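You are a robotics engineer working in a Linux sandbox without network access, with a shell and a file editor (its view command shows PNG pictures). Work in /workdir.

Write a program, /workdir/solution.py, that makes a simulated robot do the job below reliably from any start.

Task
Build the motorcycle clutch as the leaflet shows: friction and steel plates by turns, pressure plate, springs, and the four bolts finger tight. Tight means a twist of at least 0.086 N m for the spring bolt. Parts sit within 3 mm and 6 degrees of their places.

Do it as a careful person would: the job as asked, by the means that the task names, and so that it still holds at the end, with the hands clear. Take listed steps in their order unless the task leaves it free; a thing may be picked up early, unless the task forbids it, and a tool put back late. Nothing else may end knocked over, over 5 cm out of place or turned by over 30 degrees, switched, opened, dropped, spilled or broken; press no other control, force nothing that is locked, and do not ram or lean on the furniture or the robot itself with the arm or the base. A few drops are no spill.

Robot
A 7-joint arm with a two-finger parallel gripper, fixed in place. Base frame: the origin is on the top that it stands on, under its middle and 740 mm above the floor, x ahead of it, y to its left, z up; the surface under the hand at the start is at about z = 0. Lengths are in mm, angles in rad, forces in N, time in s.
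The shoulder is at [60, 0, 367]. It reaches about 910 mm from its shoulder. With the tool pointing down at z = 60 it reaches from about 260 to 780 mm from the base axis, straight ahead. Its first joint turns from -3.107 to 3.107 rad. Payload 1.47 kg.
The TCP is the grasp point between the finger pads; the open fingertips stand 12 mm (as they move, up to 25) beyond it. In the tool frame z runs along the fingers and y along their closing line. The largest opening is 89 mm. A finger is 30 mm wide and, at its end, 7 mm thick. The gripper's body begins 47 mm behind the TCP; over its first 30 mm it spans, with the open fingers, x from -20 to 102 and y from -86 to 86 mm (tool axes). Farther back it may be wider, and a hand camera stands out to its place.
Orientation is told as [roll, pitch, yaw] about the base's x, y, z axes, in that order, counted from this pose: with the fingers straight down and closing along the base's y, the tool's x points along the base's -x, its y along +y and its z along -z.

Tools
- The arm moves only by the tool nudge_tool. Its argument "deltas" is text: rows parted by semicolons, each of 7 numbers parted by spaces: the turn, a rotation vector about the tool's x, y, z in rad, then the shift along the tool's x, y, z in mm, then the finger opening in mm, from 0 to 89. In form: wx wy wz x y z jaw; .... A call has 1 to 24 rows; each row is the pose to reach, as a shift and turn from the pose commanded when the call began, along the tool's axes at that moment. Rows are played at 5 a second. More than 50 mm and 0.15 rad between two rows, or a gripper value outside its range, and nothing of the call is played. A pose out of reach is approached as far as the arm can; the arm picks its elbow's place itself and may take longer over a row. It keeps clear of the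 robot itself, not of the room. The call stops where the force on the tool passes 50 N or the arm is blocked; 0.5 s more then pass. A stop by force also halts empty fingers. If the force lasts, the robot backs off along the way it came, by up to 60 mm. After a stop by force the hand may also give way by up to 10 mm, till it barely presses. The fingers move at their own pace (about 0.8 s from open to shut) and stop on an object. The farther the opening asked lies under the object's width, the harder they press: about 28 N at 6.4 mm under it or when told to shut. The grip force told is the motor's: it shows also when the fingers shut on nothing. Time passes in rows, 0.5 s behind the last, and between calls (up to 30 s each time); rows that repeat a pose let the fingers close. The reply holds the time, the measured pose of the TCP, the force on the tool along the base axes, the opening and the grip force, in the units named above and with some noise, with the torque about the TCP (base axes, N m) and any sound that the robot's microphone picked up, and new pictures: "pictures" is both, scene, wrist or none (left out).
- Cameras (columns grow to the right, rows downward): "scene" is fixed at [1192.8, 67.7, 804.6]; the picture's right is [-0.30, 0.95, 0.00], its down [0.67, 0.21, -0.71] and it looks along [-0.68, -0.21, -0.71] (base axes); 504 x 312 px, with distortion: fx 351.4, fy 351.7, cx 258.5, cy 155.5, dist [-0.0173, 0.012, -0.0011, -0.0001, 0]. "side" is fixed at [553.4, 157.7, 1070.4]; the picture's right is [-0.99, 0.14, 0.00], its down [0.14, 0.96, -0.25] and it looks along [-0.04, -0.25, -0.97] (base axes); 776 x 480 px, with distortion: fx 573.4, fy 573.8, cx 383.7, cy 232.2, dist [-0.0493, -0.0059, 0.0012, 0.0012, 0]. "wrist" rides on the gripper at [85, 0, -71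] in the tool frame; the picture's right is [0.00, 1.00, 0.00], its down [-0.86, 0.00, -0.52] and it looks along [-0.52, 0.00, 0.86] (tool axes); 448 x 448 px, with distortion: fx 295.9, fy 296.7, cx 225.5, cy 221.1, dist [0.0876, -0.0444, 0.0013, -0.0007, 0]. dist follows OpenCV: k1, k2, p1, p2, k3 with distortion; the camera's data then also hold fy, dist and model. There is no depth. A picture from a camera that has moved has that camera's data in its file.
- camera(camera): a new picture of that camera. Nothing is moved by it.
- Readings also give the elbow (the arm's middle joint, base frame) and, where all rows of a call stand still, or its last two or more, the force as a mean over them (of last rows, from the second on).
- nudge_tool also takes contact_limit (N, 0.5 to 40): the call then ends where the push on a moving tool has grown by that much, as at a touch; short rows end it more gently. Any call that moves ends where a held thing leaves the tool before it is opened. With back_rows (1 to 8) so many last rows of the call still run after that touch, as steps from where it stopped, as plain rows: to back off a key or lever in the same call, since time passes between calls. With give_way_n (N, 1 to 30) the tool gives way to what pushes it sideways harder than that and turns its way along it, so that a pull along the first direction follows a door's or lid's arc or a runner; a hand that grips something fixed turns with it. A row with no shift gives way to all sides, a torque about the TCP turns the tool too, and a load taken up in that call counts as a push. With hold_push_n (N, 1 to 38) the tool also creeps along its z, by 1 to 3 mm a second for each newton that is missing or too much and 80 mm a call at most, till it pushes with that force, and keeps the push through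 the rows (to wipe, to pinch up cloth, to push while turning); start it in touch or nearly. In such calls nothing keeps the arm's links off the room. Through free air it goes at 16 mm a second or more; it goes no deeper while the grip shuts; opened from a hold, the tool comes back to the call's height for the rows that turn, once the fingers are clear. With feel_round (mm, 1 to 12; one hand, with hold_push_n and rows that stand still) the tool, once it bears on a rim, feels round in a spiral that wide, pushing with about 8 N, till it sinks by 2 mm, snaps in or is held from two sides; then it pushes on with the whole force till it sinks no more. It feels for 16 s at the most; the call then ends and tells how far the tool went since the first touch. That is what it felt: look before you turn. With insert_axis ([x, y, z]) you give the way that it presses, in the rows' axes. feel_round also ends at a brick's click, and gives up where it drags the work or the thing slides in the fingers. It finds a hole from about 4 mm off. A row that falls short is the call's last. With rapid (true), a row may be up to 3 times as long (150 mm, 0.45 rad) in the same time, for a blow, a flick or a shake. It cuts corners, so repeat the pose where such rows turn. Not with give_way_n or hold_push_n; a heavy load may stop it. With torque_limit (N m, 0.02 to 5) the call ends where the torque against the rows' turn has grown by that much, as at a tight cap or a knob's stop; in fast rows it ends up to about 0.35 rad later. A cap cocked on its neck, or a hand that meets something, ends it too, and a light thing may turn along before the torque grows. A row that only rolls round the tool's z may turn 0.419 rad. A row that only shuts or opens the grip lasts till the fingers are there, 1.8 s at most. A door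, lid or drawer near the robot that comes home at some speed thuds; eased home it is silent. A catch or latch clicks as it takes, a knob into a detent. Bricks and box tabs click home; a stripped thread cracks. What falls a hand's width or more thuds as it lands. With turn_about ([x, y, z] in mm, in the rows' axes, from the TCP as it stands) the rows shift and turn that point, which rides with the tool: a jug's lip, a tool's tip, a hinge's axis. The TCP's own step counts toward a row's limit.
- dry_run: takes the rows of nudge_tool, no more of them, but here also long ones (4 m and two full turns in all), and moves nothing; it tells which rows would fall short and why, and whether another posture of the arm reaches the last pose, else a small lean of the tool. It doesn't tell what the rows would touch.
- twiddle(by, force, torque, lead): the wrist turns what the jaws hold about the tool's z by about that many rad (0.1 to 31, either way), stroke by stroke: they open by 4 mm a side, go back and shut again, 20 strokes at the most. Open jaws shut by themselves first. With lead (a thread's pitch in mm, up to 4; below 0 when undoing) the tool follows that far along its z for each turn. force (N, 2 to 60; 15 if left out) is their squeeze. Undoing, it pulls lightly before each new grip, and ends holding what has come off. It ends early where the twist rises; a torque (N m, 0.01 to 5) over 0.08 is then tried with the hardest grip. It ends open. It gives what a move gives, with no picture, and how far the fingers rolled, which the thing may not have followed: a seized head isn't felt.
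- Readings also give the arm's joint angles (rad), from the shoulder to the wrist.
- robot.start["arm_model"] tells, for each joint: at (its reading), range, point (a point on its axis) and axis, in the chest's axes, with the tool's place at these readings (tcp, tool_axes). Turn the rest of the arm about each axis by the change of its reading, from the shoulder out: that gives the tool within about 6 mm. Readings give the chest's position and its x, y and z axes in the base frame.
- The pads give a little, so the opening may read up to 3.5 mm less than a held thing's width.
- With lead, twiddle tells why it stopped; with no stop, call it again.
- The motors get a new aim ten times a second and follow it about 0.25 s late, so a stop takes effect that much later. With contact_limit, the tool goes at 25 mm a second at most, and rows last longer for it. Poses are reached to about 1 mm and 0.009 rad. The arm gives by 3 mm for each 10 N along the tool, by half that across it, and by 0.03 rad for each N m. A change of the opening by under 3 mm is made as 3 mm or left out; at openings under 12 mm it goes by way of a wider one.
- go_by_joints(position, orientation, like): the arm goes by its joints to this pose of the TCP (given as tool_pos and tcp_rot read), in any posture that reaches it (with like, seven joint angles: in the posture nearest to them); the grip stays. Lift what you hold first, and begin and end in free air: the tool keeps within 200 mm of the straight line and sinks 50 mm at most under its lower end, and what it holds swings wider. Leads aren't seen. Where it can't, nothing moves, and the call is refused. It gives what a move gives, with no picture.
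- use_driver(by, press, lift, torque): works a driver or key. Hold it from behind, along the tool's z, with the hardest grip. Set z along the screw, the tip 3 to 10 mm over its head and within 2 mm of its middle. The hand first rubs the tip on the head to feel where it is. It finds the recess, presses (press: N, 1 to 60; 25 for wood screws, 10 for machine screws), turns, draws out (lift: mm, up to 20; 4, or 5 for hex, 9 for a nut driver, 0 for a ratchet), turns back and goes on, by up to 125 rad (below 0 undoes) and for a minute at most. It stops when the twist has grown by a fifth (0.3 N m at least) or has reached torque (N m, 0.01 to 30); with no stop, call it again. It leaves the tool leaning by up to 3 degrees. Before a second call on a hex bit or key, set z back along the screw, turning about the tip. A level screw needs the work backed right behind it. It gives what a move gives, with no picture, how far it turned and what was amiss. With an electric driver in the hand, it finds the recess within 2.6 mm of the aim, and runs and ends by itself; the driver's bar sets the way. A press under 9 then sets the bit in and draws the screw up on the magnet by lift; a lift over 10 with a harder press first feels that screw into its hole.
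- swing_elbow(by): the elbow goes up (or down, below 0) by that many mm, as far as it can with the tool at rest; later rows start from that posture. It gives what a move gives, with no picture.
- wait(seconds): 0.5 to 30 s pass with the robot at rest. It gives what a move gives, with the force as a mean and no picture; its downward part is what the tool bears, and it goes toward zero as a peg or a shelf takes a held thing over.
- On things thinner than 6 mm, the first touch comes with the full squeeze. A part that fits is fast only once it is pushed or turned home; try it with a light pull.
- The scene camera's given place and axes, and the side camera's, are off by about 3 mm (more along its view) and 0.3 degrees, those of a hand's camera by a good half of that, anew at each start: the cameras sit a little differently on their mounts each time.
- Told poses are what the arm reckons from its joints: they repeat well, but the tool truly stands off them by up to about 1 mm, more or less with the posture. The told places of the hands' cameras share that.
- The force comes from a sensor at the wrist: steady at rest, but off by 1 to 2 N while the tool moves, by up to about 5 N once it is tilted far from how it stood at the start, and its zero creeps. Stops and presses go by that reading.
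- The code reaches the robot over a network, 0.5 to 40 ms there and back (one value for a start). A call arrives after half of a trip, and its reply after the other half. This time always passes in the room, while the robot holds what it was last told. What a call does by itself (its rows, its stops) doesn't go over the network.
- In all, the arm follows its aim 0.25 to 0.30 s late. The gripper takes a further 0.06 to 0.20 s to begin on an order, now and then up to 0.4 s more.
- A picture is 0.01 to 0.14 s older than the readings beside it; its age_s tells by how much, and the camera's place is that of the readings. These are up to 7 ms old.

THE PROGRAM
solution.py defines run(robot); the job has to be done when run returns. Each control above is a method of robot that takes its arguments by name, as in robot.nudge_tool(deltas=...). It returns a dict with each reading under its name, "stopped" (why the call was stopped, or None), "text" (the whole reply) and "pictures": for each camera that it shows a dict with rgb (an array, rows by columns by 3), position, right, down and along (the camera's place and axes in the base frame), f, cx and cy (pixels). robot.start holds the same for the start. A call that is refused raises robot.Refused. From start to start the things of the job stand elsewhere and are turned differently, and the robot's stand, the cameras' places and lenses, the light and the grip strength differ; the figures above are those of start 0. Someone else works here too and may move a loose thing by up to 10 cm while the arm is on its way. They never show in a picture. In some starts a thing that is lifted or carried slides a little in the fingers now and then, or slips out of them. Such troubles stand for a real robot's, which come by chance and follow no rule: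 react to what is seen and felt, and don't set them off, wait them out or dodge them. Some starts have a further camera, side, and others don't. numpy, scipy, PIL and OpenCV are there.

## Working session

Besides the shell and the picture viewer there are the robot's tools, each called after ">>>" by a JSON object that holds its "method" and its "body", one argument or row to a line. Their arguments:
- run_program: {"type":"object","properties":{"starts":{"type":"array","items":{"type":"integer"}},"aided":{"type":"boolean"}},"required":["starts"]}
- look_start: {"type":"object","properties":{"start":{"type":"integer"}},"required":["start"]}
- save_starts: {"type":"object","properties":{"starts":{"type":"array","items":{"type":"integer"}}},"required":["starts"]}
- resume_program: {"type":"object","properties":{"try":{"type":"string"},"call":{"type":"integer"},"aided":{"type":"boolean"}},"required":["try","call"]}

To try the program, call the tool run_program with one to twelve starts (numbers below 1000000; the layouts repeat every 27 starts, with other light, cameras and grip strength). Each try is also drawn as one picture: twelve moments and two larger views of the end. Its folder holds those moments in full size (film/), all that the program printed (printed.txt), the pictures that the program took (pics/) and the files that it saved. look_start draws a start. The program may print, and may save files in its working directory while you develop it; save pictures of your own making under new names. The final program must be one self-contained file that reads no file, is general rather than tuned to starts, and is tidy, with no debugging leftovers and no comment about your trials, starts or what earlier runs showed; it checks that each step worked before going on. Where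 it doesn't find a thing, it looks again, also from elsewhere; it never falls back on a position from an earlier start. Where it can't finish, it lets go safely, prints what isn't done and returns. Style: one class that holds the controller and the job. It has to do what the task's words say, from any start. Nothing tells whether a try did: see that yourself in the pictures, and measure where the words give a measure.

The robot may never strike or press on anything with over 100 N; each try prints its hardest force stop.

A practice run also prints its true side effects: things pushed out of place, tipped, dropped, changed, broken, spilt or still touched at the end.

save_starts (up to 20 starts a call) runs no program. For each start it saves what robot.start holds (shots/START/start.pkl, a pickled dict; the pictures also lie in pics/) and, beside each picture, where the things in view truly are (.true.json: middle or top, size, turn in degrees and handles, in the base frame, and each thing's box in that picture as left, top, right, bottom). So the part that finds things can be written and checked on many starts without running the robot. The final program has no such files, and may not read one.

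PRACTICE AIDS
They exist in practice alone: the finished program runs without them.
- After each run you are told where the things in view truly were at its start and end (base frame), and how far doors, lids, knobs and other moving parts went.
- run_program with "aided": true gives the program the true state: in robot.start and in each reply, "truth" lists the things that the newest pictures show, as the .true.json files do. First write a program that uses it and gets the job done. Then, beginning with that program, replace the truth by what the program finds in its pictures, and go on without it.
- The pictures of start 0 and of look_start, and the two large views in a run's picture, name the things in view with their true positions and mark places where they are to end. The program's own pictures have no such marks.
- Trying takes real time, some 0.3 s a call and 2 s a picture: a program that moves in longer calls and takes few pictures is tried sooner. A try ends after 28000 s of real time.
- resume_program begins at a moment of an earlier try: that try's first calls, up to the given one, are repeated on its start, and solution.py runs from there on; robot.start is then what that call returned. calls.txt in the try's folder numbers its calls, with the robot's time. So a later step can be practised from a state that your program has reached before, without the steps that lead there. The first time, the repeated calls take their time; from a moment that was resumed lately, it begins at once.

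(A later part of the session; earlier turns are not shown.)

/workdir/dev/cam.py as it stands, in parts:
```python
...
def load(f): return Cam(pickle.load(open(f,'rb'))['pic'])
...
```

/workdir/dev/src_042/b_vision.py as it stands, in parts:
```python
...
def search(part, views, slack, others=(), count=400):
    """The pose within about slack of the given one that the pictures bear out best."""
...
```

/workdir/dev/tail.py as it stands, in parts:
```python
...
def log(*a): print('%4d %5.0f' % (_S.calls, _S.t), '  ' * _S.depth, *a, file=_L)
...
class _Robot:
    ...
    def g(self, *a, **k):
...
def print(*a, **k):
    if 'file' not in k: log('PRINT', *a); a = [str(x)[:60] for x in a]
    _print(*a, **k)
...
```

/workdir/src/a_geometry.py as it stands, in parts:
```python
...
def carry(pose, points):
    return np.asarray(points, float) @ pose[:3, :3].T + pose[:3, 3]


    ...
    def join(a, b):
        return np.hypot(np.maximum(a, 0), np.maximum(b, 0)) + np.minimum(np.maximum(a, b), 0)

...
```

```bash
cd /workdir; dev/lg 042_start127 260 | awk '$1>=465 && $1<=545'; grep -n "" runs/042_start127/c.txt | sed -n 507p; sed -n 507p runs/042_start127/calls.txt | cut -c1-900
```

```text
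 470   660  inspect bol<596.6 -17.8 14.1|y14 t1.2>q0.54  
 470   660  plan_grasp {cost=0.25 least=4 depth=7.00 width=14 opening=20 pose=<597.2 -17.7 43.2|y-196 t1.2> touch=False total=0.39}  
 482   678  pick  [12.10 bol<0.3 -0.0 28.3|y-210 t0.6>q0.00 [-0.   0.7 -0.   1.9  0.   0.5  0.2]] 
 483   679    measure_held bol<597.0 -17.9 30.2|y14 t0.5>q0.19 [bol<0.7 -0.1 28.6|y-210 t0.7>q0.19 12.10 v109 true-est [-0.  -0.1 -1.2] tilt 0] 
 483   679    plan_release {cost=0.15 step=step seat=<19.1 19.1 97.0|y-135 t0.0> pose=<451.3 -170.9 125.4|y-209 t0.7> rise=6.50 total=0.15}  
 487   684    measure_held bol<452.6 -171.4 128.6|y-0 t0.5>q0.15 [bol<1.4 0.2 29.3|y-210 t0.7>q0.15 12.10 v110 true-est [-1.6  0.4 -2.6] tilt 1] 
 489   686    measure_held bol<452.0 -171.7 112.0|y0 t0.3>q0.09 [bol<1.9 0.1 29.7|y-210 t0.7>q0.09 12.10 v111 true-est [-2.  -0.3 -2. ] tilt 1] 
 491   688      * nudge_tool stopped in row 4: the force on the tool changed by as much a [451.0, -170.7, 135.3] F [1.6, -0.6, -0.9] w 12.1 
 499   694      * nudge_tool stopped in row 3: the force on the tool changed by as much a [449.0, -169.3, 136.2] F [1.5, -0.8, 0.6] w 12.1 
 507   701      * nudge_tool stopped in row 3: the force on the tool passed its limit at  [449.9, -170.2, 138.2] F [-0.4, 0.5, 2.4] w 0.0 
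 507   701    feel_in RAISED Setback('the bolt slipped out of the fingers')
 507   701  place RAISED Setback('the bolt slipped out of the fingers')
 507   701  PRINT Setback: the bolt slipped out of the fingers.
 512   708  sight_fitted bol<451.2 -171.5 101.9|y-216 t1.4>q0.42 v112 
 518   764    * twiddle  [451.8, -171.2, 128.2] F [0.1, 0.3, -0.1] w 18.7 {'fingers rolled': 13.003, 'strokes': 6}
 520   814    * twiddle  [451.5, -170.7, 125.9] F [0.1, 0.2, -0.2] w 18.7 {'fingers rolled': 13.003, 'strokes': 6}
 522   853    * twiddle it turns too hard, or the strokes slip, at about 0.10 N m [450.8, -170.9, 124.8] F [0.3, 0.2, -0.2] w 19.1 {'fingers rolled': 8.203, 'strokes': 5}
 537   870  tighten  [0.11 0.05 0.10 0.12 0.16] 
 541   875  sight_fitted bol<451.6 -171.4 97.9|y-253 t3.4>q0.40 v114 
 541   875  ===== bolt 13
507:507 glide feel_in nudge_tool  -0.0018 -0.0006 -0.0006 -0.415 -0.318 7.746 0.0 {'contact_limit': 2.5} -> [449.9, -170.2, 138.2] [0.005, -0.005, 2.627] F [-0.4, 0.5, 2.4] w 0.0 stopped in row 3: the force on the tool passed its limit at 72 N (the readings are from after the stop); the commanded pose is now the measured one
507 700.8 s nudge_tool
```

```bash
cd /workdir; for r in runs/04[0-2]_start*; do grep -H "passed its limit" $r/c.txt | cut -c1-330; done; for r in runs/03[7-9]_start*; do grep -H "passed its limit" $r/c.txt | cut -c1-330; done
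```

```text
runs/041_start113/c.txt:314 swing travel go_by_joints  {'position': [473.53188745969726, -163.58087418166508, -46.458900289440294]} -> [531.6, -207.7, 61.9] [0.028, -0.115, -2.34] F [0.3, 0.4, 3.5] w 17.3 the force on the tool passed its limit at 222 N (the readings are from after the stop); the commanded pose is now the measure
runs/041_start113/c.txt:318 swing travel go_by_joints  {'position': [398.2492558902245, -197.96690777384754, 155.81795715974235]} -> [459.5, -272.0, 100.2] [0.541, 0.988, -2.646] F [-0.1, -0.4, -0.6] w 17.3 the force on the tool passed its limit at 53 N (the readings are from after the stop); the commanded pose is now the measur
runs/042_start127/c.txt:507 glide feel_in nudge_tool  -0.0018 -0.0006 -0.0006 -0.415 -0.318 7.746 0.0 {'contact_limit': 2.5} -> [449.9, -170.2, 138.2] [0.005, -0.005, 2.627] F [-0.4, 0.5, 2.4] w 0.0 stopped in row 3: the force on the tool passed its limit at 72 N (the readings are from after the stop); the commanded pose is now 
runs/038_start69/c.txt:113 glide move nudge_tool  -0.0001 -0.0385 0.0033 -6.591 -3.250 47.095 0.0 {} -> [510.7, 185.0, 170.2] [0.331, 0.021, -3.129] F [-0.1, 0.7, -1.7] w 3.2 stopped in row 2: the force on the tool passed its limit at 58 N (the readings are from after the stop); the commanded pose is now the measured one
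```

```bash
cd /workdir; cat dev/t45.py; cat dev/lib.py; ls runs | wc -l; ls runs | tail -70 | tr '\n' ' '; df -h /workdir | tail -1
```

```text
import re,glob,numpy as np
np.set_printoptions(precision=1,suppress=True)
N={}
for f in sorted(glob.glob('runs/03[0-9]_*/log.txt')+glob.glob('runs/04*/log.txt')):
    prev=None;k=0
    for l in open(f):
        m=re.search(r'pick  \[[\d.]+ (\w+)<(\S+) (\S+) ([^|]+)\|',l)
        if m: prev=(np.array(m.groups()[1:],float),0,None,None);k=0
        m=re.search(r'measure_held (\w+)<.*\[\w+<(\S+) (\S+) ([^|]+)\|.*?q([-\d.]+) ([\d.]+) v(\d+)(?: true-est \[(.*?)\])?',l)
        if m and prev:
            k+=1; p=np.array(m.groups()[1:4],float); e=m.group(8) and np.array(m.group(8).split(),float)
            d=np.linalg.norm(p-prev[0]); key=(m.group(1),min(k,3)); N[key]=N.get(key,0)+1
            if d>1.8 and m.group(1) in('bol','spr'): print(f[5:-8],m.group(1),'k',k,'v'+m.group(7),'d',p-prev[0],'q',prev[1],m.group(5),'err',prev[2],e)
            prev=(p,float(m.group(5)),e)
print(N)
import glob, pickle, json, os, time
src=''.join(open(f).read() for f in sorted(glob.glob('/workdir/src/*.py')))
exec(compile(src,'src','exec'))
np.set_printoptions(precision=2,suppress=True,linewidth=170)
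def pose_of(d):
    T=np.eye(4); T[:3,:3]=d['R']; T[:3,3]=d['p']; return T
def old_view(f,mount=np.zeros(6),white=np.ones(3)):
    d=pickle.load(open(f,'rb')); v=make_view(d['pic'],pose_of(d),d.get('jaw',89),mount,white); v.d=d; return v
def draw(view,parts,size=None,sc=3,others=(),layer=None):
    im=np.clip(view.rgb if layer is None else np.dstack([view.layers[layer]*2.5]*3),0,255).astype(np.uint8)
    im=(im*(0.6+0.4*view.free[...,None])).astype(np.uint8)
    im=cv2.resize(im,None,fx=sc,fy=sc,interpolation=cv2.INTER_CUBIC)
    for p in parts:
        e=visible_edges(p,view,others)
        if len(e):
            for u in edge_pixels(view,p.pose,e)[0]: cv2.circle(im,tuple(np.round((u+.5)*sc-.5).astype(int)),1 if sc>1.5 else 0,(255,0,0),-1)
    if size:
        c=project(view,parts[0].pose[:3,3]+(70*Z if parts[0].kind is BASKET else 0))*sc
        im=cv2.getRectSubPix(im,(int(size*sc),int(size*sc)),tuple(np.clip(c,0,447*sc).tolist()))
    return im
def label(im,t):
    cv2.putText(im,t,(3,14),0,0.45,(255,255,0),1); return im
def sheet(ims,cols,out='v/m.png'):
    H=max(i.shape[0] for i in ims); W=max(i.shape[1] for i in ims)
    ims=[cv2.copyMakeBorder(i,0,H-i.shape[0],0,W-i.shape[1],0) for i in ims]
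    while len(ims)%cols: ims.append(ims[0]*0)
    cv2.imwrite(out,np.vstack([np.hstack(ims[i:i+cols]) for i in range(0,len(ims),cols)])[:,:,::-1])
def truth(s):
    T={}
    for f in glob.glob(f'/workdir/shots/{s%27}/pics/*.true.json'):
        for t in json.load(open(f))['things']: T[(t['name'],tuple(t['centre']))]=t
    return list(T.values())
STARTS=[1,3,4,5,8,10,13,17,20,22,23,26]
def residuals(part,views,groups,others=(),reach=2):
    """mean signed residual (mm, along the in-plane outward normal of the edge) per group"""
    out={}
    for v in views:
        e=visible_edges(part,v,others)
        if len(e)<5: continue
        px,n=edge_pixels(v,part.pose,e); q,w=nearest_edges(v.layers[part.kind.layer],px,n,reach)
        r=((q-px)*n).sum(1)
        for name,(sel,dirn) in groups.items():
            k=sel(e)&(w>.5); d=dirn(e)
            g=((project(v,carry(part.pose,e[:,:3]+d*.1))-px)*n).sum(1)*10
            k&=abs(g)>0.6*abs(g).max()
            out.setdefault(name,[]).extend((r[k]/g[k]).tolist())
    return out
rad=lambda e: e[:,:3]*[1,1,0]/norm(e[:,:2],axis=1,keepdims=True)
rr=lambda e: norm(e[:,:2],axis=1)
def report(R):
    for k,v in R.items():
        if len(v): print('%-10s n=%4d q25 %.2f med %.2f q75 %.2f'%(k,len(v),*np.percentile(v,[25,50,75])))
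KINDS={k.name:k for k in (BASKET,FRICTION,STEEL,PRESSURE,SPRING,BOLT,STAND,RACKS,GROUND,LEAFLET,WALL)}
KINDS["leaflet and the wall behind it"]=KINDS["wall"]=WALL
def load_state(f):
    b=ClutchBuilder.__new__(ClutchBuilder); vars(b).update(pickle.load(open(f,'rb')))
    for t in b.fixed+b.fitted+b.loose+getattr(b,'phantoms',[])+getattr(b,'todo',[])+[b.bench]+([b.held] if b.held else []): t.kind=KINDS[t.kind.name]
    b.racks=[t for t in b.fixed if t.kind is RACKS][0]
    return b
def load_view(f):
    d=pickle.load(open(f,'rb')); v=make_view(d['pic'],d['hand'],d['jaw'],d['mount'],d['white']); v.d=d
    v.things=[thing(KINDS[n],p) for n,p in d['things']]; v.held=d['held'] and thing(KINDS[d['held'][0]],d['hand']@d['held'][1]); return v
def F(x):
    if isinstance(x,np.ndarray): return '<%.1f %.1f %.1f|y%.0f t%.1f>' % (*x[:3, 3], np.degrees(heading(x[:3, 1])) - 90, np.degrees(tilt(x)))
    return '%s%sq%.2f' % (x.kind.name[:3], F(x.pose), x.quality)
116
033_start47 034_start47 035_start47 036_start47 037_start54 037_start55 037_start57 037_start58 037_start59 037_start62 038_start60 038_start61 038_start63 038_start64 038_start65 038_start66 038_start67 038_start68 038_start69 038_start70 038_start71 038_start72 039_start73 039_start74 039_start75 039_start76 039_start77 039_start78 039_start79 039_start80 039_start82 039_start83 039_start84 039_start85 040_start101 040_start103 040_start104 040_start107 040_start109 040_start112 040_start75 040_start76 040_start77 040_start86 040_start91 040_start92 041_start112 041_start113 041_start114 041_start115 041_start116 041_start117 041_start118 041_start119 041_start120 041_start86 041_start91 041_start92 042_start113 042_start121 042_start122 042_start123 042_start124 042_start125 042_start126 042_start127 042_start128 042_start129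 042_start130 042_start86 /dev/vda        252G   15G   67G  18% /
```

```bash
cd /workdir; cat > dev/t50.py <<'E'
exec(open('/workdir/dev/lib.py').read())
import re
rows=[]
for d in sorted(glob.glob('runs/03[789]_*')+glob.glob('runs/04*')):
    prev=None
    for f in sorted(glob.glob(d+'/v*.pkl')):
        v=pickle.load(open(f,'rb'))
        if not v['held'] or not v['truth']: prev=None; continue
        T=v['truth']['things'] if isinstance(v['truth'],dict) else v['truth']
        p=(v['hand']@v['held'][1])[:3,3]
        t=min(T,key=lambda t:norm(t['centre']-p))
        if norm(t['centre']-p)>15: prev=None; continue
        loc=carry(inv(v['hand']),t['centre'])
        if prev is not None and prev[0]==v['held'][0]:
            rows.append((d[5:],os.path.basename(f),v['held'][0],loc-prev[1],-v['hand'][2,:3],t['tilt'],prev[2]))
        prev=(v['held'][0],loc,t['tilt'])
pickle.dump(rows,open('dev/slides.pkl','wb'))
for k in ('bolt','spring','friction plate','steel plate','pressure plate'):
    R=[r for r in rows if r[2]==k]; print(k,len(R))
    for r in R:
        if norm(r[3])>1.8: print('  ',r[0],r[1],r[3].round(1),'grav',r[4].round(2),'tilt',r[6],r[5])
E
python3 dev/t50.py | head -120
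```

```text
bolt 470
   038_start66 v130.pkl [0.1 0.5 3. ] grav [ 0.   -0.01  1.  ] tilt 2 1
   039_start75 v113.pkl [ 0.  -0.   2.4] grav [-0.   -0.01  1.  ] tilt 0 1
   039_start77 v309.pkl [-0.1  0.4  2.1] grav [ 0. -0.  1.] tilt 0 1
   041_start112 v120.pkl [ 1.2 -2.4 -0.1] grav [ 0.93 -0.    0.36] tilt 110 1
   042_start127 v110.pkl [-0.8  0.5  2.1] grav [ 0.   -0.01  1.  ] tilt 0 1
spring 487
   039_start85 v095.pkl [-0.7  1.7 -1.2] grav [-0.86 -0.    0.51] tilt 90 175
   041_start112 v088.pkl [ 0.8 -2.   0.3] grav [ 0.97 -0.    0.23] tilt 90 172
   041_start112 v096.pkl [ 1.3 -1.6 -0.5] grav [0.62 0.   0.78] tilt 90 180
   041_start112 v104.pkl [-1.   2.1 -0.2] grav [-0.76 -0.01  0.65] tilt 90 6
   041_start119 v084.pkl [-1.   1.4 -0.7] grav [ 0.7  -0.01  0.71] tilt 90 180
   041_start91 v076.pkl [-0.7  0.4 -2.1] grav [0.7  0.   0.71] tilt 90 173
   042_start125 v082.pkl [0.6 1.5 0.7] grav [-0.86 -0.01  0.52] tilt 90 2
friction plate 514
   037_start54 v047.pkl [ 1.8 -0.7  0.1] grav [ 0.   -0.25  0.97] tilt 0 0
   037_start54 v061.pkl [ 2.2 -0.1  0.7] grav [-0.   -0.08  1.  ] tilt 0 0
   037_start55 v048.pkl [-0.1 -0.8  6.1] grav [ 0.01 -0.05  1.  ] tilt 0 7
   037_start58 v018.pkl [-1.4 -1.3  0.2] grav [0.   0.01 1.  ] tilt 0 0
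   037_start58 v046.pkl [-1.1 -1.5  1. ] grav [-0.   -0.14  0.99] tilt 0 1
   037_start62 v018.pkl [-1.9  0.7  0.8] grav [-0.    0.25  0.97] tilt 0 0
   038_start63 v018.pkl [-0.8 -1.4  0.9] grav [0.01 0.   1.  ] tilt 0 0
   038_start65 v046.pkl [ 0.4 -0.5  1.7] grav [ 0.   -0.15  0.99] tilt 0 3
   038_start70 v032.pkl [2.  1.2 0.4] grav [ 0.01 -0.3   0.96] tilt 0 0
   039_start73 v032.pkl [-2.5  0.2 -0.2] grav [0.01 0.02 1.  ] tilt 0 0
   039_start75 v066.pkl [ 0.  -1.5  2.4] grav [ 0.   -0.3   0.95] tilt 0 3
   039_start82 v032.pkl [-0.3  1.7 -0.6] grav [ 0.   -0.01  1.  ] tilt 0 1
   039_start82 v061.pkl [ 0.2 -0.1  5.1] grav [ 0.01 -0.06  1.  ] tilt 0 7
   040_start109 v080.pkl [ 0.7 -1.3  6. ] grav [ 0.   -0.06  1.  ] tilt 0 7
   040_start76 v061.pkl [-0.9 -0.2  1.8] grav [ 0.   -0.15  0.99] tilt 0 3
   041_start112 v061.pkl [-1.1  1.5 -0.6] grav [ 0.   -0.3   0.95] tilt 0 0
   041_start119 v047.pkl [ 1.7 -1.1 -0.1] grav [-0.   -0.15  0.99] tilt 0 0
   041_start91 v047.pkl [ 1.4  1.5 -0.3] grav [-0.    0.01  1.  ] tilt 0 0
   041_start91 v061.pkl [1.7 1.4 0.3] grav [-0.01 -0.16  0.99] tilt 0 0
   042_start122 v173.pkl [-0.1  0.6  2.9] grav [0.   0.31 0.95] tilt 0 4
   042_start127 v019.pkl [ 1.7 -0.7  0.2] grav [ 0.02 -0.    1.  ] tilt 0 0
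steel plate 392
   037_start62 v025.pkl [ 0.2 -0.9  1.6] grav [-0.01  0.25  0.97] tilt 0 2
   037_start62 v055.pkl [ 0.6 -1.4 -1. ] grav [-0.01  0.    1.  ] tilt 0 0
   038_start63 v025.pkl [-1.4 -1.1  0.1] grav [-0.01  0.01  1.  ] tilt 0 0
   038_start72 v039.pkl [0.5 0.  2.1] grav [-0.01  0.    1.  ] tilt 0 10
   039_start76 v047.pkl [-1.  -0.2  2.6] grav [-0.01  0.01  1.  ] tilt 0 3
   040_start107 v054.pkl [ 0.  -1.2  2.4] grav [-0.01 -0.01  1.  ] tilt 0 7
   040_start109 v031.pkl [-0.7  0.   3.5] grav [-0.01 -0.    1.  ] tilt 0 5
   040_start92 v025.pkl [ 0.2 -0.1  5.5] grav [0. 0. 1.] tilt 0 6
   041_start112 v054.pkl [ 0.2 -0.5  2. ] grav [0.   0.01 1.  ] tilt 0 8
   042_start129 v040.pkl [0.6 1.8 0.1] grav [-0.    0.01  1.  ] tilt 0 0
pressure plate 124
```

```bash
cd /workdir; cat > dev/t51.py <<'E'
import re,glob,numpy as np
np.set_printoptions(precision=1,suppress=True)
from collections import Counter
C=Counter()
for d in sorted(glob.glob('runs/03[789]_*')+glob.glob('runs/04*')):
    L=open(d+'/log.txt').read().split('\n'); kind=None; stops=[]; held=None
    for l in L:
        m=re.search(r'measure_held (\w+)<(\S+) (\S+) ([^|]+)\|.*\[\w+<(\S+) (\S+) ([^|]+)\|.*?q([-\d.]+) ([\d.]+) v(\d+)(?: true-est \[(.*?)\])?',l)
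        if m: kind=m.group(1); stops=[]; zest=float(m.group(4)); err=m.group(11); call=int(l.split()[0]); q=m.group(8)
        m=re.search(r'\* nudge_tool stopped.*?\[(.*?)\] F \[(.*?)\]',l)
        if m and kind: stops.append((np.array(eval(m.group(1))),np.array(eval(m.group(2)))))
        if 'feel_in' in l:
            C[kind,len(stops)]+=1
            if stops and kind in('bol','spr','pre'):
                c=[x for x in open(d+'/c.txt') if x.startswith('%d '%call)][0]
                hz=eval(re.search(r'-> (\[.*?\])',c).group(1))[2]
                print(d[5:],call,kind,'q',q,'err',err,' | '.join('z%.1f F%s'%(zest-hz+p[2],f) for p,f in stops),'RAISED' if 'RAISED' in l else '')
print(sorted(C.items()))
E
python3 dev/t51.py > /tmp/o; grep -c . /tmp/o; grep " bol " /tmp/o | awk 'length>0' | cut -c1-220 | head -70; tail -1 /tmp/o
```

```text
295
037_start54 502 bol q 0.14 err -0.7  0.3 -0.3 z103.0 F[-0.3 -0.1  0.1] 
037_start54 578 bol q 0.13 err -1.2 -0.3  0.2 z102.8 F[-0.4  0.6  0.2] 
037_start54 645 bol q 0.10 err  0.  -0.6  0.7 z105.9 F[-0.6  0.5 -0.2] | z103.1 F[ 0.   0.2 -0.2] 
037_start54 716 bol q 0.15 err -0.1  0.5  0.5 z103.0 F[-0.7  0.1 -0.1] 
037_start55 582 bol q 0.31 err 0.4 0.1 0.3 z102.9 F[ 0.5 -0.3  0.9] 
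037_start55 658 bol q 0.18 err  0.8  0.2 -0.  z103.1 F[0.2 0.3 0.2] 
037_start57 512 bol q 0.22 err  1.  -1.3 -0.6 z103.3 F[0.1 0.5 0.4] 
037_start57 575 bol q 0.17 err  0.4  0.1 -0.7 z103.5 F[ 0.4  0.7 -0.1] 
037_start57 656 bol q 0.12 err -0.3 -0.6  0.4 z103.0 F[0.2 1.1 0.3] 
037_start57 722 bol q 0.14 err  1.1 -0.4 -0.4 z107.4 F[-0.2  1.1 -0.3] | z103.3 F[-0.3  0.7  0.1] 
037_start58 522 bol q 0.15 err -0.4  1.1 -0.4 z107.0 F[ 0.7 -0.9  0.2] | z108.0 F[ 1.  -0.3  0.2] | z103.5 F[ 0.6 -0.2  0.4] 
037_start58 603 bol q 0.10 err -0.7 -0.4 -0.7 z103.7 F[ 1.2  0.9 -1.9] 
037_start58 667 bol q 0.16 err -0.3  0.4  0.1 z103.2 F[ 0.7  1.8 -1.5] 
037_start59 593 bol q 0.14 err  0.8  0.  -1.2 z104.4 F[-0.2 -0.5  0.6] 
037_start59 665 bol q 0.16 err  0.1 -0.3 -0.9 z103.7 F[-0.5 -0.2 -0.2] 
037_start59 744 bol q 0.12 err -0.3 -0.6 -1.1 z104.2 F[-0.3  0.1  0.4] 
037_start59 820 bol q 0.20 err -0.3 -0.3 -1.7 z106.1 F[-0.2  0.   0.2] | z104.4 F[ 1.3 -1.2 -1. ] 
037_start62 510 bol q 0.16 err -0.6  0.7 -0.5 z104.1 F[ 0.6 -0.7  0.4] 
037_start62 572 bol q 0.15 err -0.7  1.1 -0.4 z103.5 F[ 0.4 -0.5  0.1] 
037_start62 634 bol q 0.17 err -0.3  1.  -0.2 z103.4 F[-0.1 -0.5  0.2] 
037_start62 701 bol q 0.11 err -0.9  1.6 -1.4 z104.2 F[-0.2 -0.8  0.3] 
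038_start60 494 bol q 0.16 err  0.2  0.4 -0.  z103.4 F[-0.2  0.3 -0.3] 
038_start60 562 bol q 0.16 err  0.3  0.2 -0.5 z103.5 F[-0.7  0.5 -0.2] 
038_start60 631 bol q 0.21 err  0.6  0.1 -0.7 z103.2 F[-0.7  0.   0. ] 
038_start60 695 bol q 0.09 err -0.1 -0.6 -0.9 z104.0 F[-0.2  0.4  0.1] 
038_start61 544 bol q 0.10 err  0.1 -0.4 -0.5 z103.8 F[ 0.1 -0.4  0.3] 
038_start61 620 bol q 0.14 err  0.1 -0.2 -0.2 z106.2 F[ 0.2 -0.8 -0.1] | z106.6 F[ 0.9 -0.1 -0.5] | z103.4 F[0.2 0.4 0.2] 
038_start61 698 bol q 0.14 err -0.2  0.4 -1.7 z104.9 F[ 0.5 -0.3 -0.1] 
038_start61 765 bol q 0.15 err -0.3 -0.1 -0.  z103.4 F[-0.1 -1.1 -0.7] 
038_start63 608 bol q 0.09 err 0.6 0.7 0.4 z102.9 F[ 1.2 -0.6  1. ] 
038_start63 673 bol q 0.11 err 1.4 1.4 0.6 z103.0 F[ 1.7 -0.9  1. ] 
038_start63 743 bol q 0.10 err 1.  0.4 0.5 z102.9 F[ 1.4 -0.8  0.7] 
038_start63 831 bol q 0.12 err 0.4 1.  0.1 z105.9 F[ 1.5 -0.6 -0.3] | z106.0 F[ 2.1 -1.3  0.2] | z105.0 F[1.4 0.2 0.4] 
038_start64 536 bol q 0.17 err  0.1  0.8 -0.2 z103.5 F[-0.2 -0.2  0.8] 
038_start64 609 bol q 0.12 err  0.6  0.7 -0.6 z106.9 F[-0.3 -0.1  0. ] | z103.6 F[ 0.2 -0.7  0.5] 
038_start64 678 bol q 0.13 err -0.3 -0.2 -0.7 z103.8 F[-0.7  0.1  0.8] 
038_start64 748 bol q 0.18 err 0.5 0.6 0.3 z103.2 F[-1.1 -0.2  0.5] 
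038_start65 547 bol q 0.10 err -0.2 -0.9 -0.7 z103.5 F[-0.1  0.9  0.5] 
038_start65 619 bol q 0.12 err -0.4 -0.6 -0.3 z103.7 F[0.1 0.9 0.6] 
038_start65 684 bol q 0.13 err -0.2  0.5 -0.1 z103.7 F[ 0.5 -0.6  0.5] 
038_start65 757 bol q 0.09 err  0.4 -0.1  0.1 z102.8 F[-0.3  0.1 -0.1] 
038_start66 495 bol q 0.18 err -0.2  0.2 -0.7 z104.2 F[-0.2 -0.3  0.2] 
038_start66 560 bol q 0.11 err -0.6  0.1 -2.4 z105.4 F[ 1.1 -0.1  0.4] 
038_start66 629 bol q 0.11 err -0.6  0.3 -0.8 z104.6 F[ 0.2 -0.2  0.4] 
038_start66 698 bol q 0.13 err  0.4 -0.1 -1.4 z104.5 F[-0.4  0.7  0.5] 
038_start67 501 bol q 0.13 err  0.9  0.  -0.4 z103.7 F[ 0.1  0.3 -0.1] 
038_start67 566 bol q 0.15 err -0.1 -0.8 -1.3 z104.7 F[-0.5  1.2  0.2] 
038_start67 633 bol q 0.15 err  0.3 -0.2 -0.4 z106.0 F[-0.9  0.9 -0.3] | z108.0 F[-0.5  0.8 -0.1] | z103.4 F[-0.8  1.5  0.2] 
038_start67 700 bol q 0.11 err  0.5 -0.8 -0.9 z107.1 F[-1.6  0.7 -0.4] | z104.1 F[-1.1  0.5  0.3] 
038_start68 459 bol q 0.12 err  0.2  0.4 -1.2 z104.1 F[-0.2  0.3  0.9] 
038_start68 532 bol q 0.16 err  0.3  0.1 -1.2 z104.1 F[-0.5  0.5  1. ] 
038_start68 596 bol q 0.17 err  0.3  0.5 -0.7 z103.7 F[-0.6  0.1  1. ] 
038_start68 662 bol q 0.09 err -0.  0. -1. z104.2 F[-0.9  0.9  1. ] 
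038_start70 466 bol q 0.11 err  0.1 -0.1  0.4 z103.2 F[-0.1 -0.5  0.3] 
038_start70 537 bol q 0.12 err -0.3 -0.  -1.5 z104.3 F[0.  0.2 0.3] 
038_start70 603 bol q 0.17 err  0.3  0.1 -0.  z103.1 F[-1.  -0.5  0.3] 
038_start70 669 bol q 0.08 err -0.1 -0.8 -0.2 z103.5 F[-0.5 -0.1  0.6] 
038_start71 538 bol q 0.13 err -0.3 -0.1 -0.1 z103.5 F[ 0.5 -0.1  1.2] 
038_start71 609 bol q 0.12 err -1.  -0.7 -0.9 z103.8 F[ 0.8 -0.8  1.1] 
038_start71 679 bol q 0.10 err -0.4 -0.9 -0.1 z103.1 F[ 0.8 -0.5  1. ] 
038_start71 751 bol q 0.12 err -0.1  0.5 -0.6 z105.3 F[ 0.6 -0.7  0.8] 
038_start72 485 bol q 0.13 err  0.2 -0.1 -0.2 z103.6 F[-0.4 -0.6  0.1] 
038_start72 549 bol q 0.15 err -0.2  1.1 -0.3 z103.8 F[-0.6 -1.  -0.4] 
038_start72 620 bol q 0.15 err  0.5 -0.1 -0.3 z103.6 F[-0.8 -0.7  0. ] 
038_start72 687 bol q 0.11 err 1.7 0.5 0.7 z105.9 F[-1.1 -1.  -0.6] | z103.3 F[-0.9 -1.1 -0.4] 
039_start73 532 bol q 0.16 err  0.1  0.6 -0.9 z103.4 F[0.6 0.8 0.2] 
039_start73 611 bol q 0.11 err -0.2  0.1 -1.3 z104.3 F[1.1 0.8 0.3] 
039_start73 680 bol q 0.10 err  0.4  0.5 -0.5 z108.4 F[0.9 0.7 0.8] | z104.1 F[1.1 0.8 1.1] 
039_start73 752 bol q 0.16 err  0.1 -0.1 -1.5 z107.2 F[1.2 0.9 0. ] | z104.3 F[1.8 0.8 0.6] 
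039_start74 501 bol q 0.09 err -0.3 -0.4 -0.3 z103.5 F[ 0.1 -0.2  0.3] 
[(('bol', 0), 1), (('bol', 1), 181), (('bol', 2), 39), (('bol', 3), 8), (('bol', 4), 1), (('bol', 5), 4), (('bol', 7), 1), (('bol', 9), 1), (('pre', 0), 50), (('pre', 1), 11), (('pre', 2), 1), (('spr', 0), 194), (('spr', 1), 27), (('spr', 2), 3), (('spr', 3), 6), (('spr', 4), 2), (('spr', 5), 4), (('spr', 6), 1), (('spr', 8), 1), (('spr', 9), 2), (('spr', 15), 1)]
```

```bash
cd /workdir; grep " bol " /tmp/o | grep '|' | python3 -c "
import sys,re
for l in sys.stdin:
    e=re.search(r'err (.*?) z',l).group(1).split()
    if len(e)<3: continue
    zs=[float(z) for z in re.findall(r'z(\d+\.\d)',l)]
    print(l.split()[0],l.split()[1],e,' '.join('%.1f(%.1f)'%(z,z+float(e[2])) for z in zs))
"
```

```text
037_start54 645 ['0.', '-0.6', '0.7'] 105.9(106.6) 103.1(103.8)
037_start57 722 ['1.1', '-0.4', '-0.4'] 107.4(107.0) 103.3(102.9)
037_start58 522 ['-0.4', '1.1', '-0.4'] 107.0(106.6) 108.0(107.6) 103.5(103.1)
037_start59 820 ['-0.3', '-0.3', '-1.7'] 106.1(104.4) 104.4(102.7)
038_start61 620 ['0.1', '-0.2', '-0.2'] 106.2(106.0) 106.6(106.4) 103.4(103.2)
038_start63 831 ['0.4', '1.', '0.1'] 105.9(106.0) 106.0(106.1) 105.0(105.1)
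038_start64 609 ['0.6', '0.7', '-0.6'] 106.9(106.3) 103.6(103.0)
038_start67 633 ['0.3', '-0.2', '-0.4'] 106.0(105.6) 108.0(107.6) 103.4(103.0)
038_start67 700 ['0.5', '-0.8', '-0.9'] 107.1(106.2) 104.1(103.2)
038_start72 687 ['1.7', '0.5', '0.7'] 105.9(106.6) 103.3(104.0)
039_start73 680 ['0.4', '0.5', '-0.5'] 108.4(107.9) 104.1(103.6)
039_start73 752 ['0.1', '-0.1', '-1.5'] 107.2(105.7) 104.3(102.8)
039_start75 845 ['0.7', '-0.2', '0.4'] 106.9(107.3) 102.9(103.3)
039_start76 629 ['0.3', '-0.', '-0.5'] 107.0(106.5) 103.3(102.8)
039_start76 805 ['-0.1', '-0.', '-0.1'] 106.7(106.6) 106.4(106.3) 107.1(107.0) 107.7(107.6) 103.0(102.9)
039_start77 990 ['-0.', '1.', '0.3'] 107.0(107.3) 106.1(106.4) 103.1(103.4)
039_start79 451 ['-0.1', '0.1', '-0.7'] 106.5(105.8) 107.1(106.4) 103.6(102.9)
039_start79 594 ['0.1', '-0.4', '-0.3'] 107.3(107.0) 103.9(103.6)
039_start83 584 ['1.9', '0.4', '0.9'] 106.3(107.2) 104.8(105.7)
039_start83 710 ['1.6', '0.4', '0.8'] 105.9(106.7) 103.1(103.9)
039_start84 532 ['0.5', '0.1', '-0.6'] 108.6(108.0) 103.8(103.2)
039_start85 685 ['0.7', '0.6', '-0.7'] 107.7(107.0) 106.7(106.0) 106.9(106.2) 108.8(108.1) 103.9(103.2)
040_start103 731 ['0.5', '0.2', '-0.'] 107.5(107.5) 107.8(107.8) 107.2(107.2) 108.1(108.1) 103.4(103.4)
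040_start107 608 ['1.4', '1.1', '0.6'] 106.7(107.3) 106.4(107.0) 106.5(107.1) 107.6(108.2) 102.9(103.5)
040_start107 812 ['-0.9', '1.3', '-2.1'] 108.9(106.8) 109.8(107.7) 109.6(107.5) 108.2(106.1) 109.9(107.8) 108.7(106.6) 109.7(107.6) 110.0(107.9) 104.7(102.6)
040_start77 503 ['-0.9', '-0.9', '-0.1'] 107.7(107.6) 103.7(103.6)
040_start91 540 ['-3.6', '2.9', '2.4'] 105.7(108.1) 105.8(108.2) 105.5(107.9)
040_start91 968 ['-0.6', '-0.3', '-0.5'] 107.2(106.7) 103.0(102.5)
041_start112 536 ['-1.2', '-0.5', '-0.2'] 107.7(107.5) 106.9(106.7) 108.8(108.6) 107.7(107.5) 108.0(107.8) 108.5(108.3) 103.7(103.5)
041_start114 464 ['-0.3', '-0.2', '-0.5'] 106.8(106.3) 103.8(103.3)
041_start114 538 ['-0.7', '-0.6', '-0.7'] 106.5(105.8) 103.3(102.6)
041_start115 549 ['0.5', '0.2', '-0.8'] 107.6(106.8) 103.9(103.1)
041_start115 619 ['0.4', '-0.3', '0.4'] 107.3(107.7) 103.0(103.4)
041_start115 693 ['1.3', '-0.1', '-0.3'] 107.9(107.6) 103.7(103.4)
041_start118 459 ['-0.2', '0.4', '-0.9'] 107.4(106.5) 103.8(102.9)
041_start118 532 ['0.5', '-0.2', '0.'] 106.3(106.3) 103.4(103.4)
041_start118 602 ['0.9', '0.4', '-0.8'] 107.2(106.4) 103.4(102.6)
041_start119 455 ['1.4', '0.2', '0.3'] 105.8(106.1) 103.0(103.3)
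041_start120 483 ['-0.2', '0.3', '0.5'] 106.2(106.7) 103.3(103.8)
041_start91 680 ['-0.9', '-0.3', '-0.4'] 106.0(105.6) 106.0(105.6) 107.3(106.9) 103.1(102.7)
041_start92 568 ['0.3', '-0.1', '-0.8'] 106.9(106.1) 104.0(103.2)
042_start113 553 ['1.1', '0.2', '-0.2'] 106.9(106.7) 103.3(103.1)
042_start121 555 ['-0.3', '-0.1', '-0.6'] 106.8(106.2) 103.6(103.0)
042_start121 629 ['0.4', '0.6', '0.5'] 106.3(106.8) 103.4(103.9)
042_start123 739 ['0.3', '-0.9', '0.3'] 106.1(106.4) 103.1(103.4)
042_start125 572 ['-0.5', '0.3', '-0.7'] 107.0(106.3) 104.2(103.5)
042_start125 833 ['0.8', '0.3', '0.2'] 107.4(107.6) 103.0(103.2)
042_start127 489 ['-2.', '-0.3', '-2.'] 105.6(103.6) 106.5(104.5) 108.5(106.5)
042_start127 570 ['0.1', '-0.8', '-0.2'] 105.9(105.7) 103.1(102.9)
042_start127 643 ['0.2', '0.2', '0.5'] 106.0(106.5) 102.8(103.3)
042_start127 715 ['0.5', '-0.9', '0.1'] 108.0(108.1) 103.1(103.2)
042_start128 573 ['0.9', '-0.2', '-0.1'] 106.1(106.0) 103.3(103.2)
042_start86 688 ['0.5', '0.4', '-0.6'] 106.4(105.8) 103.8(103.2)
042_start86 761 ['0.5', '0.9', '-0.7'] 107.3(106.6) 103.4(102.7)
```

```bash
cd /workdir; cat > dev/t52.py <<'E'
import re,glob,numpy as np,pickle
from numpy.linalg import norm,inv
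np.set_printoptions(precision=2,suppress=True)
S=[]
for d in sorted(glob.glob('runs/03[789]_*')+glob.glob('runs/04*')):
    seq=None
    for l in open(d+'/log.txt'):
        m=re.search(r'pick  \[[\d.]+ (\w+)<(\S+) (\S+) ([^|]+)\|',l)
        if m: seq=dict(run=d[5:],kind=m.group(1),p=[np.array(m.groups()[1:],float)],stops=[])
        m=re.search(r'measure_held (\w+)<(\S+) (\S+) ([^|]+)\|.*\[\w+<(\S+) (\S+) ([^|]+)\|.*?q([-\d.]+) ([\d.]+) v(\d+)(?: true-est \[(.*?)\])?',l)
        if m and seq:
            seq['p'].append(np.array(m.groups()[4:7],float)); seq['v']=int(m.group(10)); seq['err']=m.group(11) and np.array(m.group(11).split(),float); seq['z']=float(m.group(4)); seq['stops']=[]
        m=re.search(r'\* nudge_tool stopped.*?\[(.*?)\] F \[(.*?)\]',l)
        if m and seq: seq['stops'].append(eval(m.group(1))[2])
        if 'feel_in' in l and seq and seq['kind'] in('bol','spr') and seq['err'] is not None:
            seq['hand']=pickle.load(open(d+'/v%03d.pkl'%seq['v'],'rb'))['hand']; S.append(seq); seq=None
pickle.dump(S,open('dev/seqs.pkl','wb'))
cam=np.array([85,0,-71.])
def replay(s,rule):
    R=s['hand'][:3,:3]; down=-R[2]; e=s['p'][0].copy()
    for k,p in enumerate(s['p'][1:]):
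        sight=(cam-p)/norm(cam-p); d=p-e; d-=sight*(sight@d); g=down-sight*(sight@down)
        slide=rule(k,d@g/(g@g))
        e=e+d+sight*(sight@down)*slide
    return s['err']-R@(e-s['p'][-1])
rules={'now':lambda k,s:0,'thr1.2':lambda k,s:s*(s>1.2),'thr1.2k':lambda k,s:s*(s>1.2)*(k>0),'thr.9k':lambda k,s:s*(s>.9)*(k>0),'half':lambda k,s:s/2,'all':lambda k,s:s,'allk':lambda k,s:s*(k>0),'halfk':lambda k,s:s*(k>0)/2}
for kind in('bol','spr'):
  for n,r in rules.items():
    E=np.array([replay(s,r) for s in S if s['kind']==kind]); xy=norm(E[:,:2],axis=1)
    print(kind,'%8s'%n,len(E),'xy',np.percentile(xy,[50,90,98]),'z',np.percentile(E[:,2],[0,2,10,50,90,98,100]))
for s in S:
    if s['kind']=='bol' and (s['err'][2]<-1.6 or s['run'] in('039_start75','039_start77')): print(s['run'],s['err'],replay(s,rules['thr1.2k']),replay(s,rules['allk']),np.diff(s['p'],axis=0).round(1).tolist())
E
python3 dev/t52.py
```

```text
bol      now 236 xy [0.67 1.4  1.96] z [-2.36 -1.73 -1.2  -0.41  0.39  0.72  3.34]
bol   thr1.2 236 xy [0.67 1.33 1.86] z [-2.23 -1.5  -1.2  -0.4   0.41  1.33  8.99]
bol  thr1.2k 236 xy [0.67 1.37 1.82] z [-2.23 -1.5  -1.2  -0.4   0.41  0.72  8.99]
bol   thr.9k 236 xy [0.67 1.37 1.82] z [-2.23 -1.5  -1.2  -0.4   0.41  0.72  8.99]
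bol     half 236 xy [0.68 1.34 2.01] z [-2.4  -1.89 -1.22 -0.44  0.34  1.    6.2 ]
bol      all 236 xy [0.67 1.32 1.82] z [-4.26 -2.07 -1.35 -0.49  0.37  1.47  9.06]
bol     allk 236 xy [0.69 1.34 1.82] z [-4.5  -1.91 -1.26 -0.4   0.38  0.79  8.71]
bol    halfk 236 xy [0.68 1.39 1.9 ] z [-2.52 -1.89 -1.22 -0.41  0.35  0.69  6.03]
spr      now 240 xy [0.84 1.53 2.13] z [-2.88 -2.27 -1.7  -0.89 -0.    0.42  0.83]
spr   thr1.2 240 xy [0.84 1.51 2.13] z [-2.88 -2.27 -1.69 -0.89  0.02  0.49  0.83]
spr  thr1.2k 240 xy [0.85 1.53 2.13] z [-2.88 -2.27 -1.7  -0.89  0.    0.49  0.83]
spr   thr.9k 240 xy [0.85 1.53 2.13] z [-2.88 -2.27 -1.7  -0.89  0.04  0.51  0.92]
spr     half 240 xy [0.81 1.55 1.97] z [-5.87 -3.23 -1.99 -0.98  0.    0.35  0.85]
spr      all 240 xy [0.81 1.59 2.26] z [-10.22  -5.9   -2.29  -0.97   0.1    0.52   0.88]
spr     allk 240 xy [0.81 1.56 1.96] z [-7.95 -3.56 -2.17 -1.01 -0.    0.45  0.82]
spr    halfk 240 xy [0.82 1.55 2.  ] z [-4.34 -2.72 -1.9  -0.97 -0.    0.41  0.82]
037_start59 [-0.3 -0.3 -1.7] [-0.32 -0.29 -1.73] [-0.47 -0.2  -1.93] [[-0.1, -0.3, -0.1], [-0.2, 0.1, -0.1], [0.0, 0.0, 0.0]]
038_start61 [-0.2  0.4 -1.7] [-0.22  0.41 -1.72] [-0.49  0.57 -2.09] [[-0.1, 0.0, 0.0], [-0.2, 0.1, -0.2], [-0.1, 0.0, -0.1]]
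038_start66 [-0.6  0.1 -2.4] [ 0.22 -0.12 -1.38] [ 0.17 -0.11 -1.44] [[0.0, -0.4, 0.0], [0.8, 0.0, 0.7], [0.0, 0.0, -0.1]]
039_start75 [ 0.5  0.4 -1.5] [ 0.52  0.4  -1.48] [ 0.93  0.52 -0.96] [[0.0, -0.4, -0.1], [0.4, 0.1, 0.4], [0.0, -0.1, 0.0]]
039_start75 [ 0.9 -0.1 -0.1] [ 0.88 -0.11 -0.13] [ 0.67 -0.16 -0.38] [[-0.2, 0.0, -0.1], [-0.1, 0.0, -0.2], [-0.1, -0.3, 0.0]]
039_start75 [ 0.7 -0.2  0.4] [ 0.7 -0.2  0.4] [ 0.41 -0.27  0.09] [[0.1, -0.1, 0.1], [-0.3, 0.3, -0.3], [0.0, 0.0, 0.0]]
039_start77 [-0.   0.1 -0.5] [ 0.01  0.1  -0.48] [-0.3   0.02 -0.87] [[0.1, 0.3, 0.1], [-0.2, -0.1, -0.2], [-0.1, 0.1, -0.1]]
039_start77 [-0.   1.   0.3] [-0.06  0.98  0.23] [0.36 1.11 0.74] [[-0.3, 0.2, -0.2], [0.3, 0.0, 0.3], [0.1, -0.1, 0.1]]
039_start77 [-0.9 -0.2 -1.2] [0.4  0.16 0.42] [0.4  0.16 0.42] [[0.7, 0.4, 0.5], [0.7, -0.1, 0.6], [0.6, -0.1, 0.5]]
040_start107 [-0.9  1.3 -2.1] [-0.88  1.31 -2.1 ] [-0.87  1.31 -2.1 ] [[0.0, 0.2, 0.0], [-0.4, 0.1, -0.4], [-0.2, 0.4, -0.2]]
041_start92 [-0.7 -0.5 -2.2] [-0.72 -0.51 -2.23] [-0.41 -0.42 -1.84] [[0.0, -0.4, 0.0], [0.3, 0.0, 0.3], [0.0, -0.2, 0.0]]
042_start127 [-2.  -0.3 -2. ] [-1.37 -0.64 -1.13] [-0.93 -0.88 -0.53] [[0.4, -0.1, 0.3], [0.7, 0.3, 0.7], [0.5, -0.1, 0.4]]
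```

```bash
cd /workdir; dev/lg 042_start122 200 | awk '$1>=440 && $1<=830' | head -90
```

```text
 447  1245  search_for  [fri<852.6 256.5 17.3|y-0 t0.5>q0.57] (124s)
 449  1254  inspect fri<852.4 256.2 19.2|y-0 t0.8>q0.67  
 449  1254  plan_grasp {cost=10.91 least=3.65 depth=5.65 width=21 opening=27 pose=<794.2 256.6 37.0|y90 t17.9> touch=True total=16.97}  
 457  1269    * nudge_tool stopped in row 8: the force on the tool changed by as much a [794.7, 256.4, 36.8] F [0.6, 0.1, 0.1] w 26.2 
 459  1272  pick  [20.80 fri<-0.3 -49.9 34.3|y90 t18.1>q0.00 [ 0.4  1.4 -0.1  0.7 -0.1  0.7  2. ]] 
 459  1272  draw_in  <794.4 256.1 52.1|y89 t18.1> 
 460  1273    measure_held fri<852.3 255.1 35.1|y-1 t0.3>q0.70 [fri<0.5 -49.5 34.2|y-270 t18.2>q0.70 20.80 v172 true-est [-0.3  0.9 -2.1] tilt 0] 
 460  1273    plan_release {cost=0.19 step=step seat=<0.0 0.0 60.2|y90 t0.0> pose=<509.9 58.9 77.9|y-180 t18.2> rise=25.80 total=5.52}  
 464  1279    measure_held fri<509.5 116.3 118.1|y-270 t4.2>q0.68 [fri<-0.1 -47.9 36.9|y-270 t22.5>q0.68 20.50 v173 true-est [-0.5  0.7 -2.1] tilt 4] 
 466  1282    measure_held fri<510.3 116.5 103.6|y90 t0.1>q0.68 [fri<0.1 -48.1 36.7|y-270 t22.4>q0.68 20.50 v174 true-est [-0.3  0.5 -1.6] tilt 0] 
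 471  1288  place  [<510.2 53.3 132.7|y-180 t22.4> 0 [-0.2  0.3  0.1  2.3  0.6  0.6 -0.5]] 
 475  1294  sight_fitted fri<510.5 116.8 61.9|y-0 t0.0>q0.67 v175 
 475  1294  ===== steel plate 5
 477  1298  inspect ste<170.3 256.9 19.0|y-0 t0.7>q0.65  
 477  1298  plan_grasp {cost=0.55 least=0.50 depth=4.00 width=17 opening=23 pose=<218.1 256.5 39.8|y-90 t0.7> touch=False total=3.82}  
 493  1320  pick  [17.30 ste<0.2 -47.7 21.0|y-90 t0.7>q0.00 [ 1.   0.3  0.   2.8  0.1  0.1 -0.6]] 
 494  1320    measure_held ste<171.1 256.9 34.3|y-0 t0.2>q0.57 [ste<-0.5 -47.7 20.9|y-90 t0.6>q0.57 17.30 v179 true-est [-0.1  0.1 -1.3] tilt 0] 
 494  1320    plan_release {cost=0.24 step=step seat=<0.0 0.0 62.5|y-90 t0.0> pose=<510.1 68.8 83.9|y-181 t0.6> rise=26.50 total=6.73}  
 498  1325    measure_held ste<509.9 117.4 121.7|y-89 t0.1>q0.57 [ste<-0.2 -47.2 20.9|y-91 t0.8>q0.57 17.30 v180 true-est [-0.9  0.6 -1.7] tilt 0] 
 500  1328    measure_held ste<510.9 116.0 103.9|y-90 t0.1>q0.57 [ste<-0.0 -47.0 20.6|y-91 t0.7>q0.57 17.30 v181 true-est [-0.9  1.  -1.9] tilt 0] 
 505  1334  place  [<509.6 69.2 141.7|y-181 t0.8> 0 [0.2 0.3 0.  2.3 0.  0.6 0.2]] 
 509  1339  sight_fitted ste<511.0 117.2 64.6|y0 t0.0>q0.52 v182 
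 509  1339  ===== friction plate 6
 569  1555  search_for  [] (113s)
 629  1772  search_for  [] (97s)
 629  1772  PRINT Setback: no friction plate is to be seen.
 629  1772  ===== friction plate 6
 661  1896  search_for  [fri<633.5 51.3 12.1|y-21 t10.5>q0.50] (59s)
 666  1905  inspect   
 728  2140  search_for  [] (119s)
 788  2396  search_for  [] (132s)
 788  2396  PRINT Setback: no friction plate is to be seen.
 788  2396  ===== friction plate 6
 808  2488  search_for  [fri<632.0 51.1 12.9|y-111 t11.2>q0.49] (56s)
 812  2507  inspect   
```

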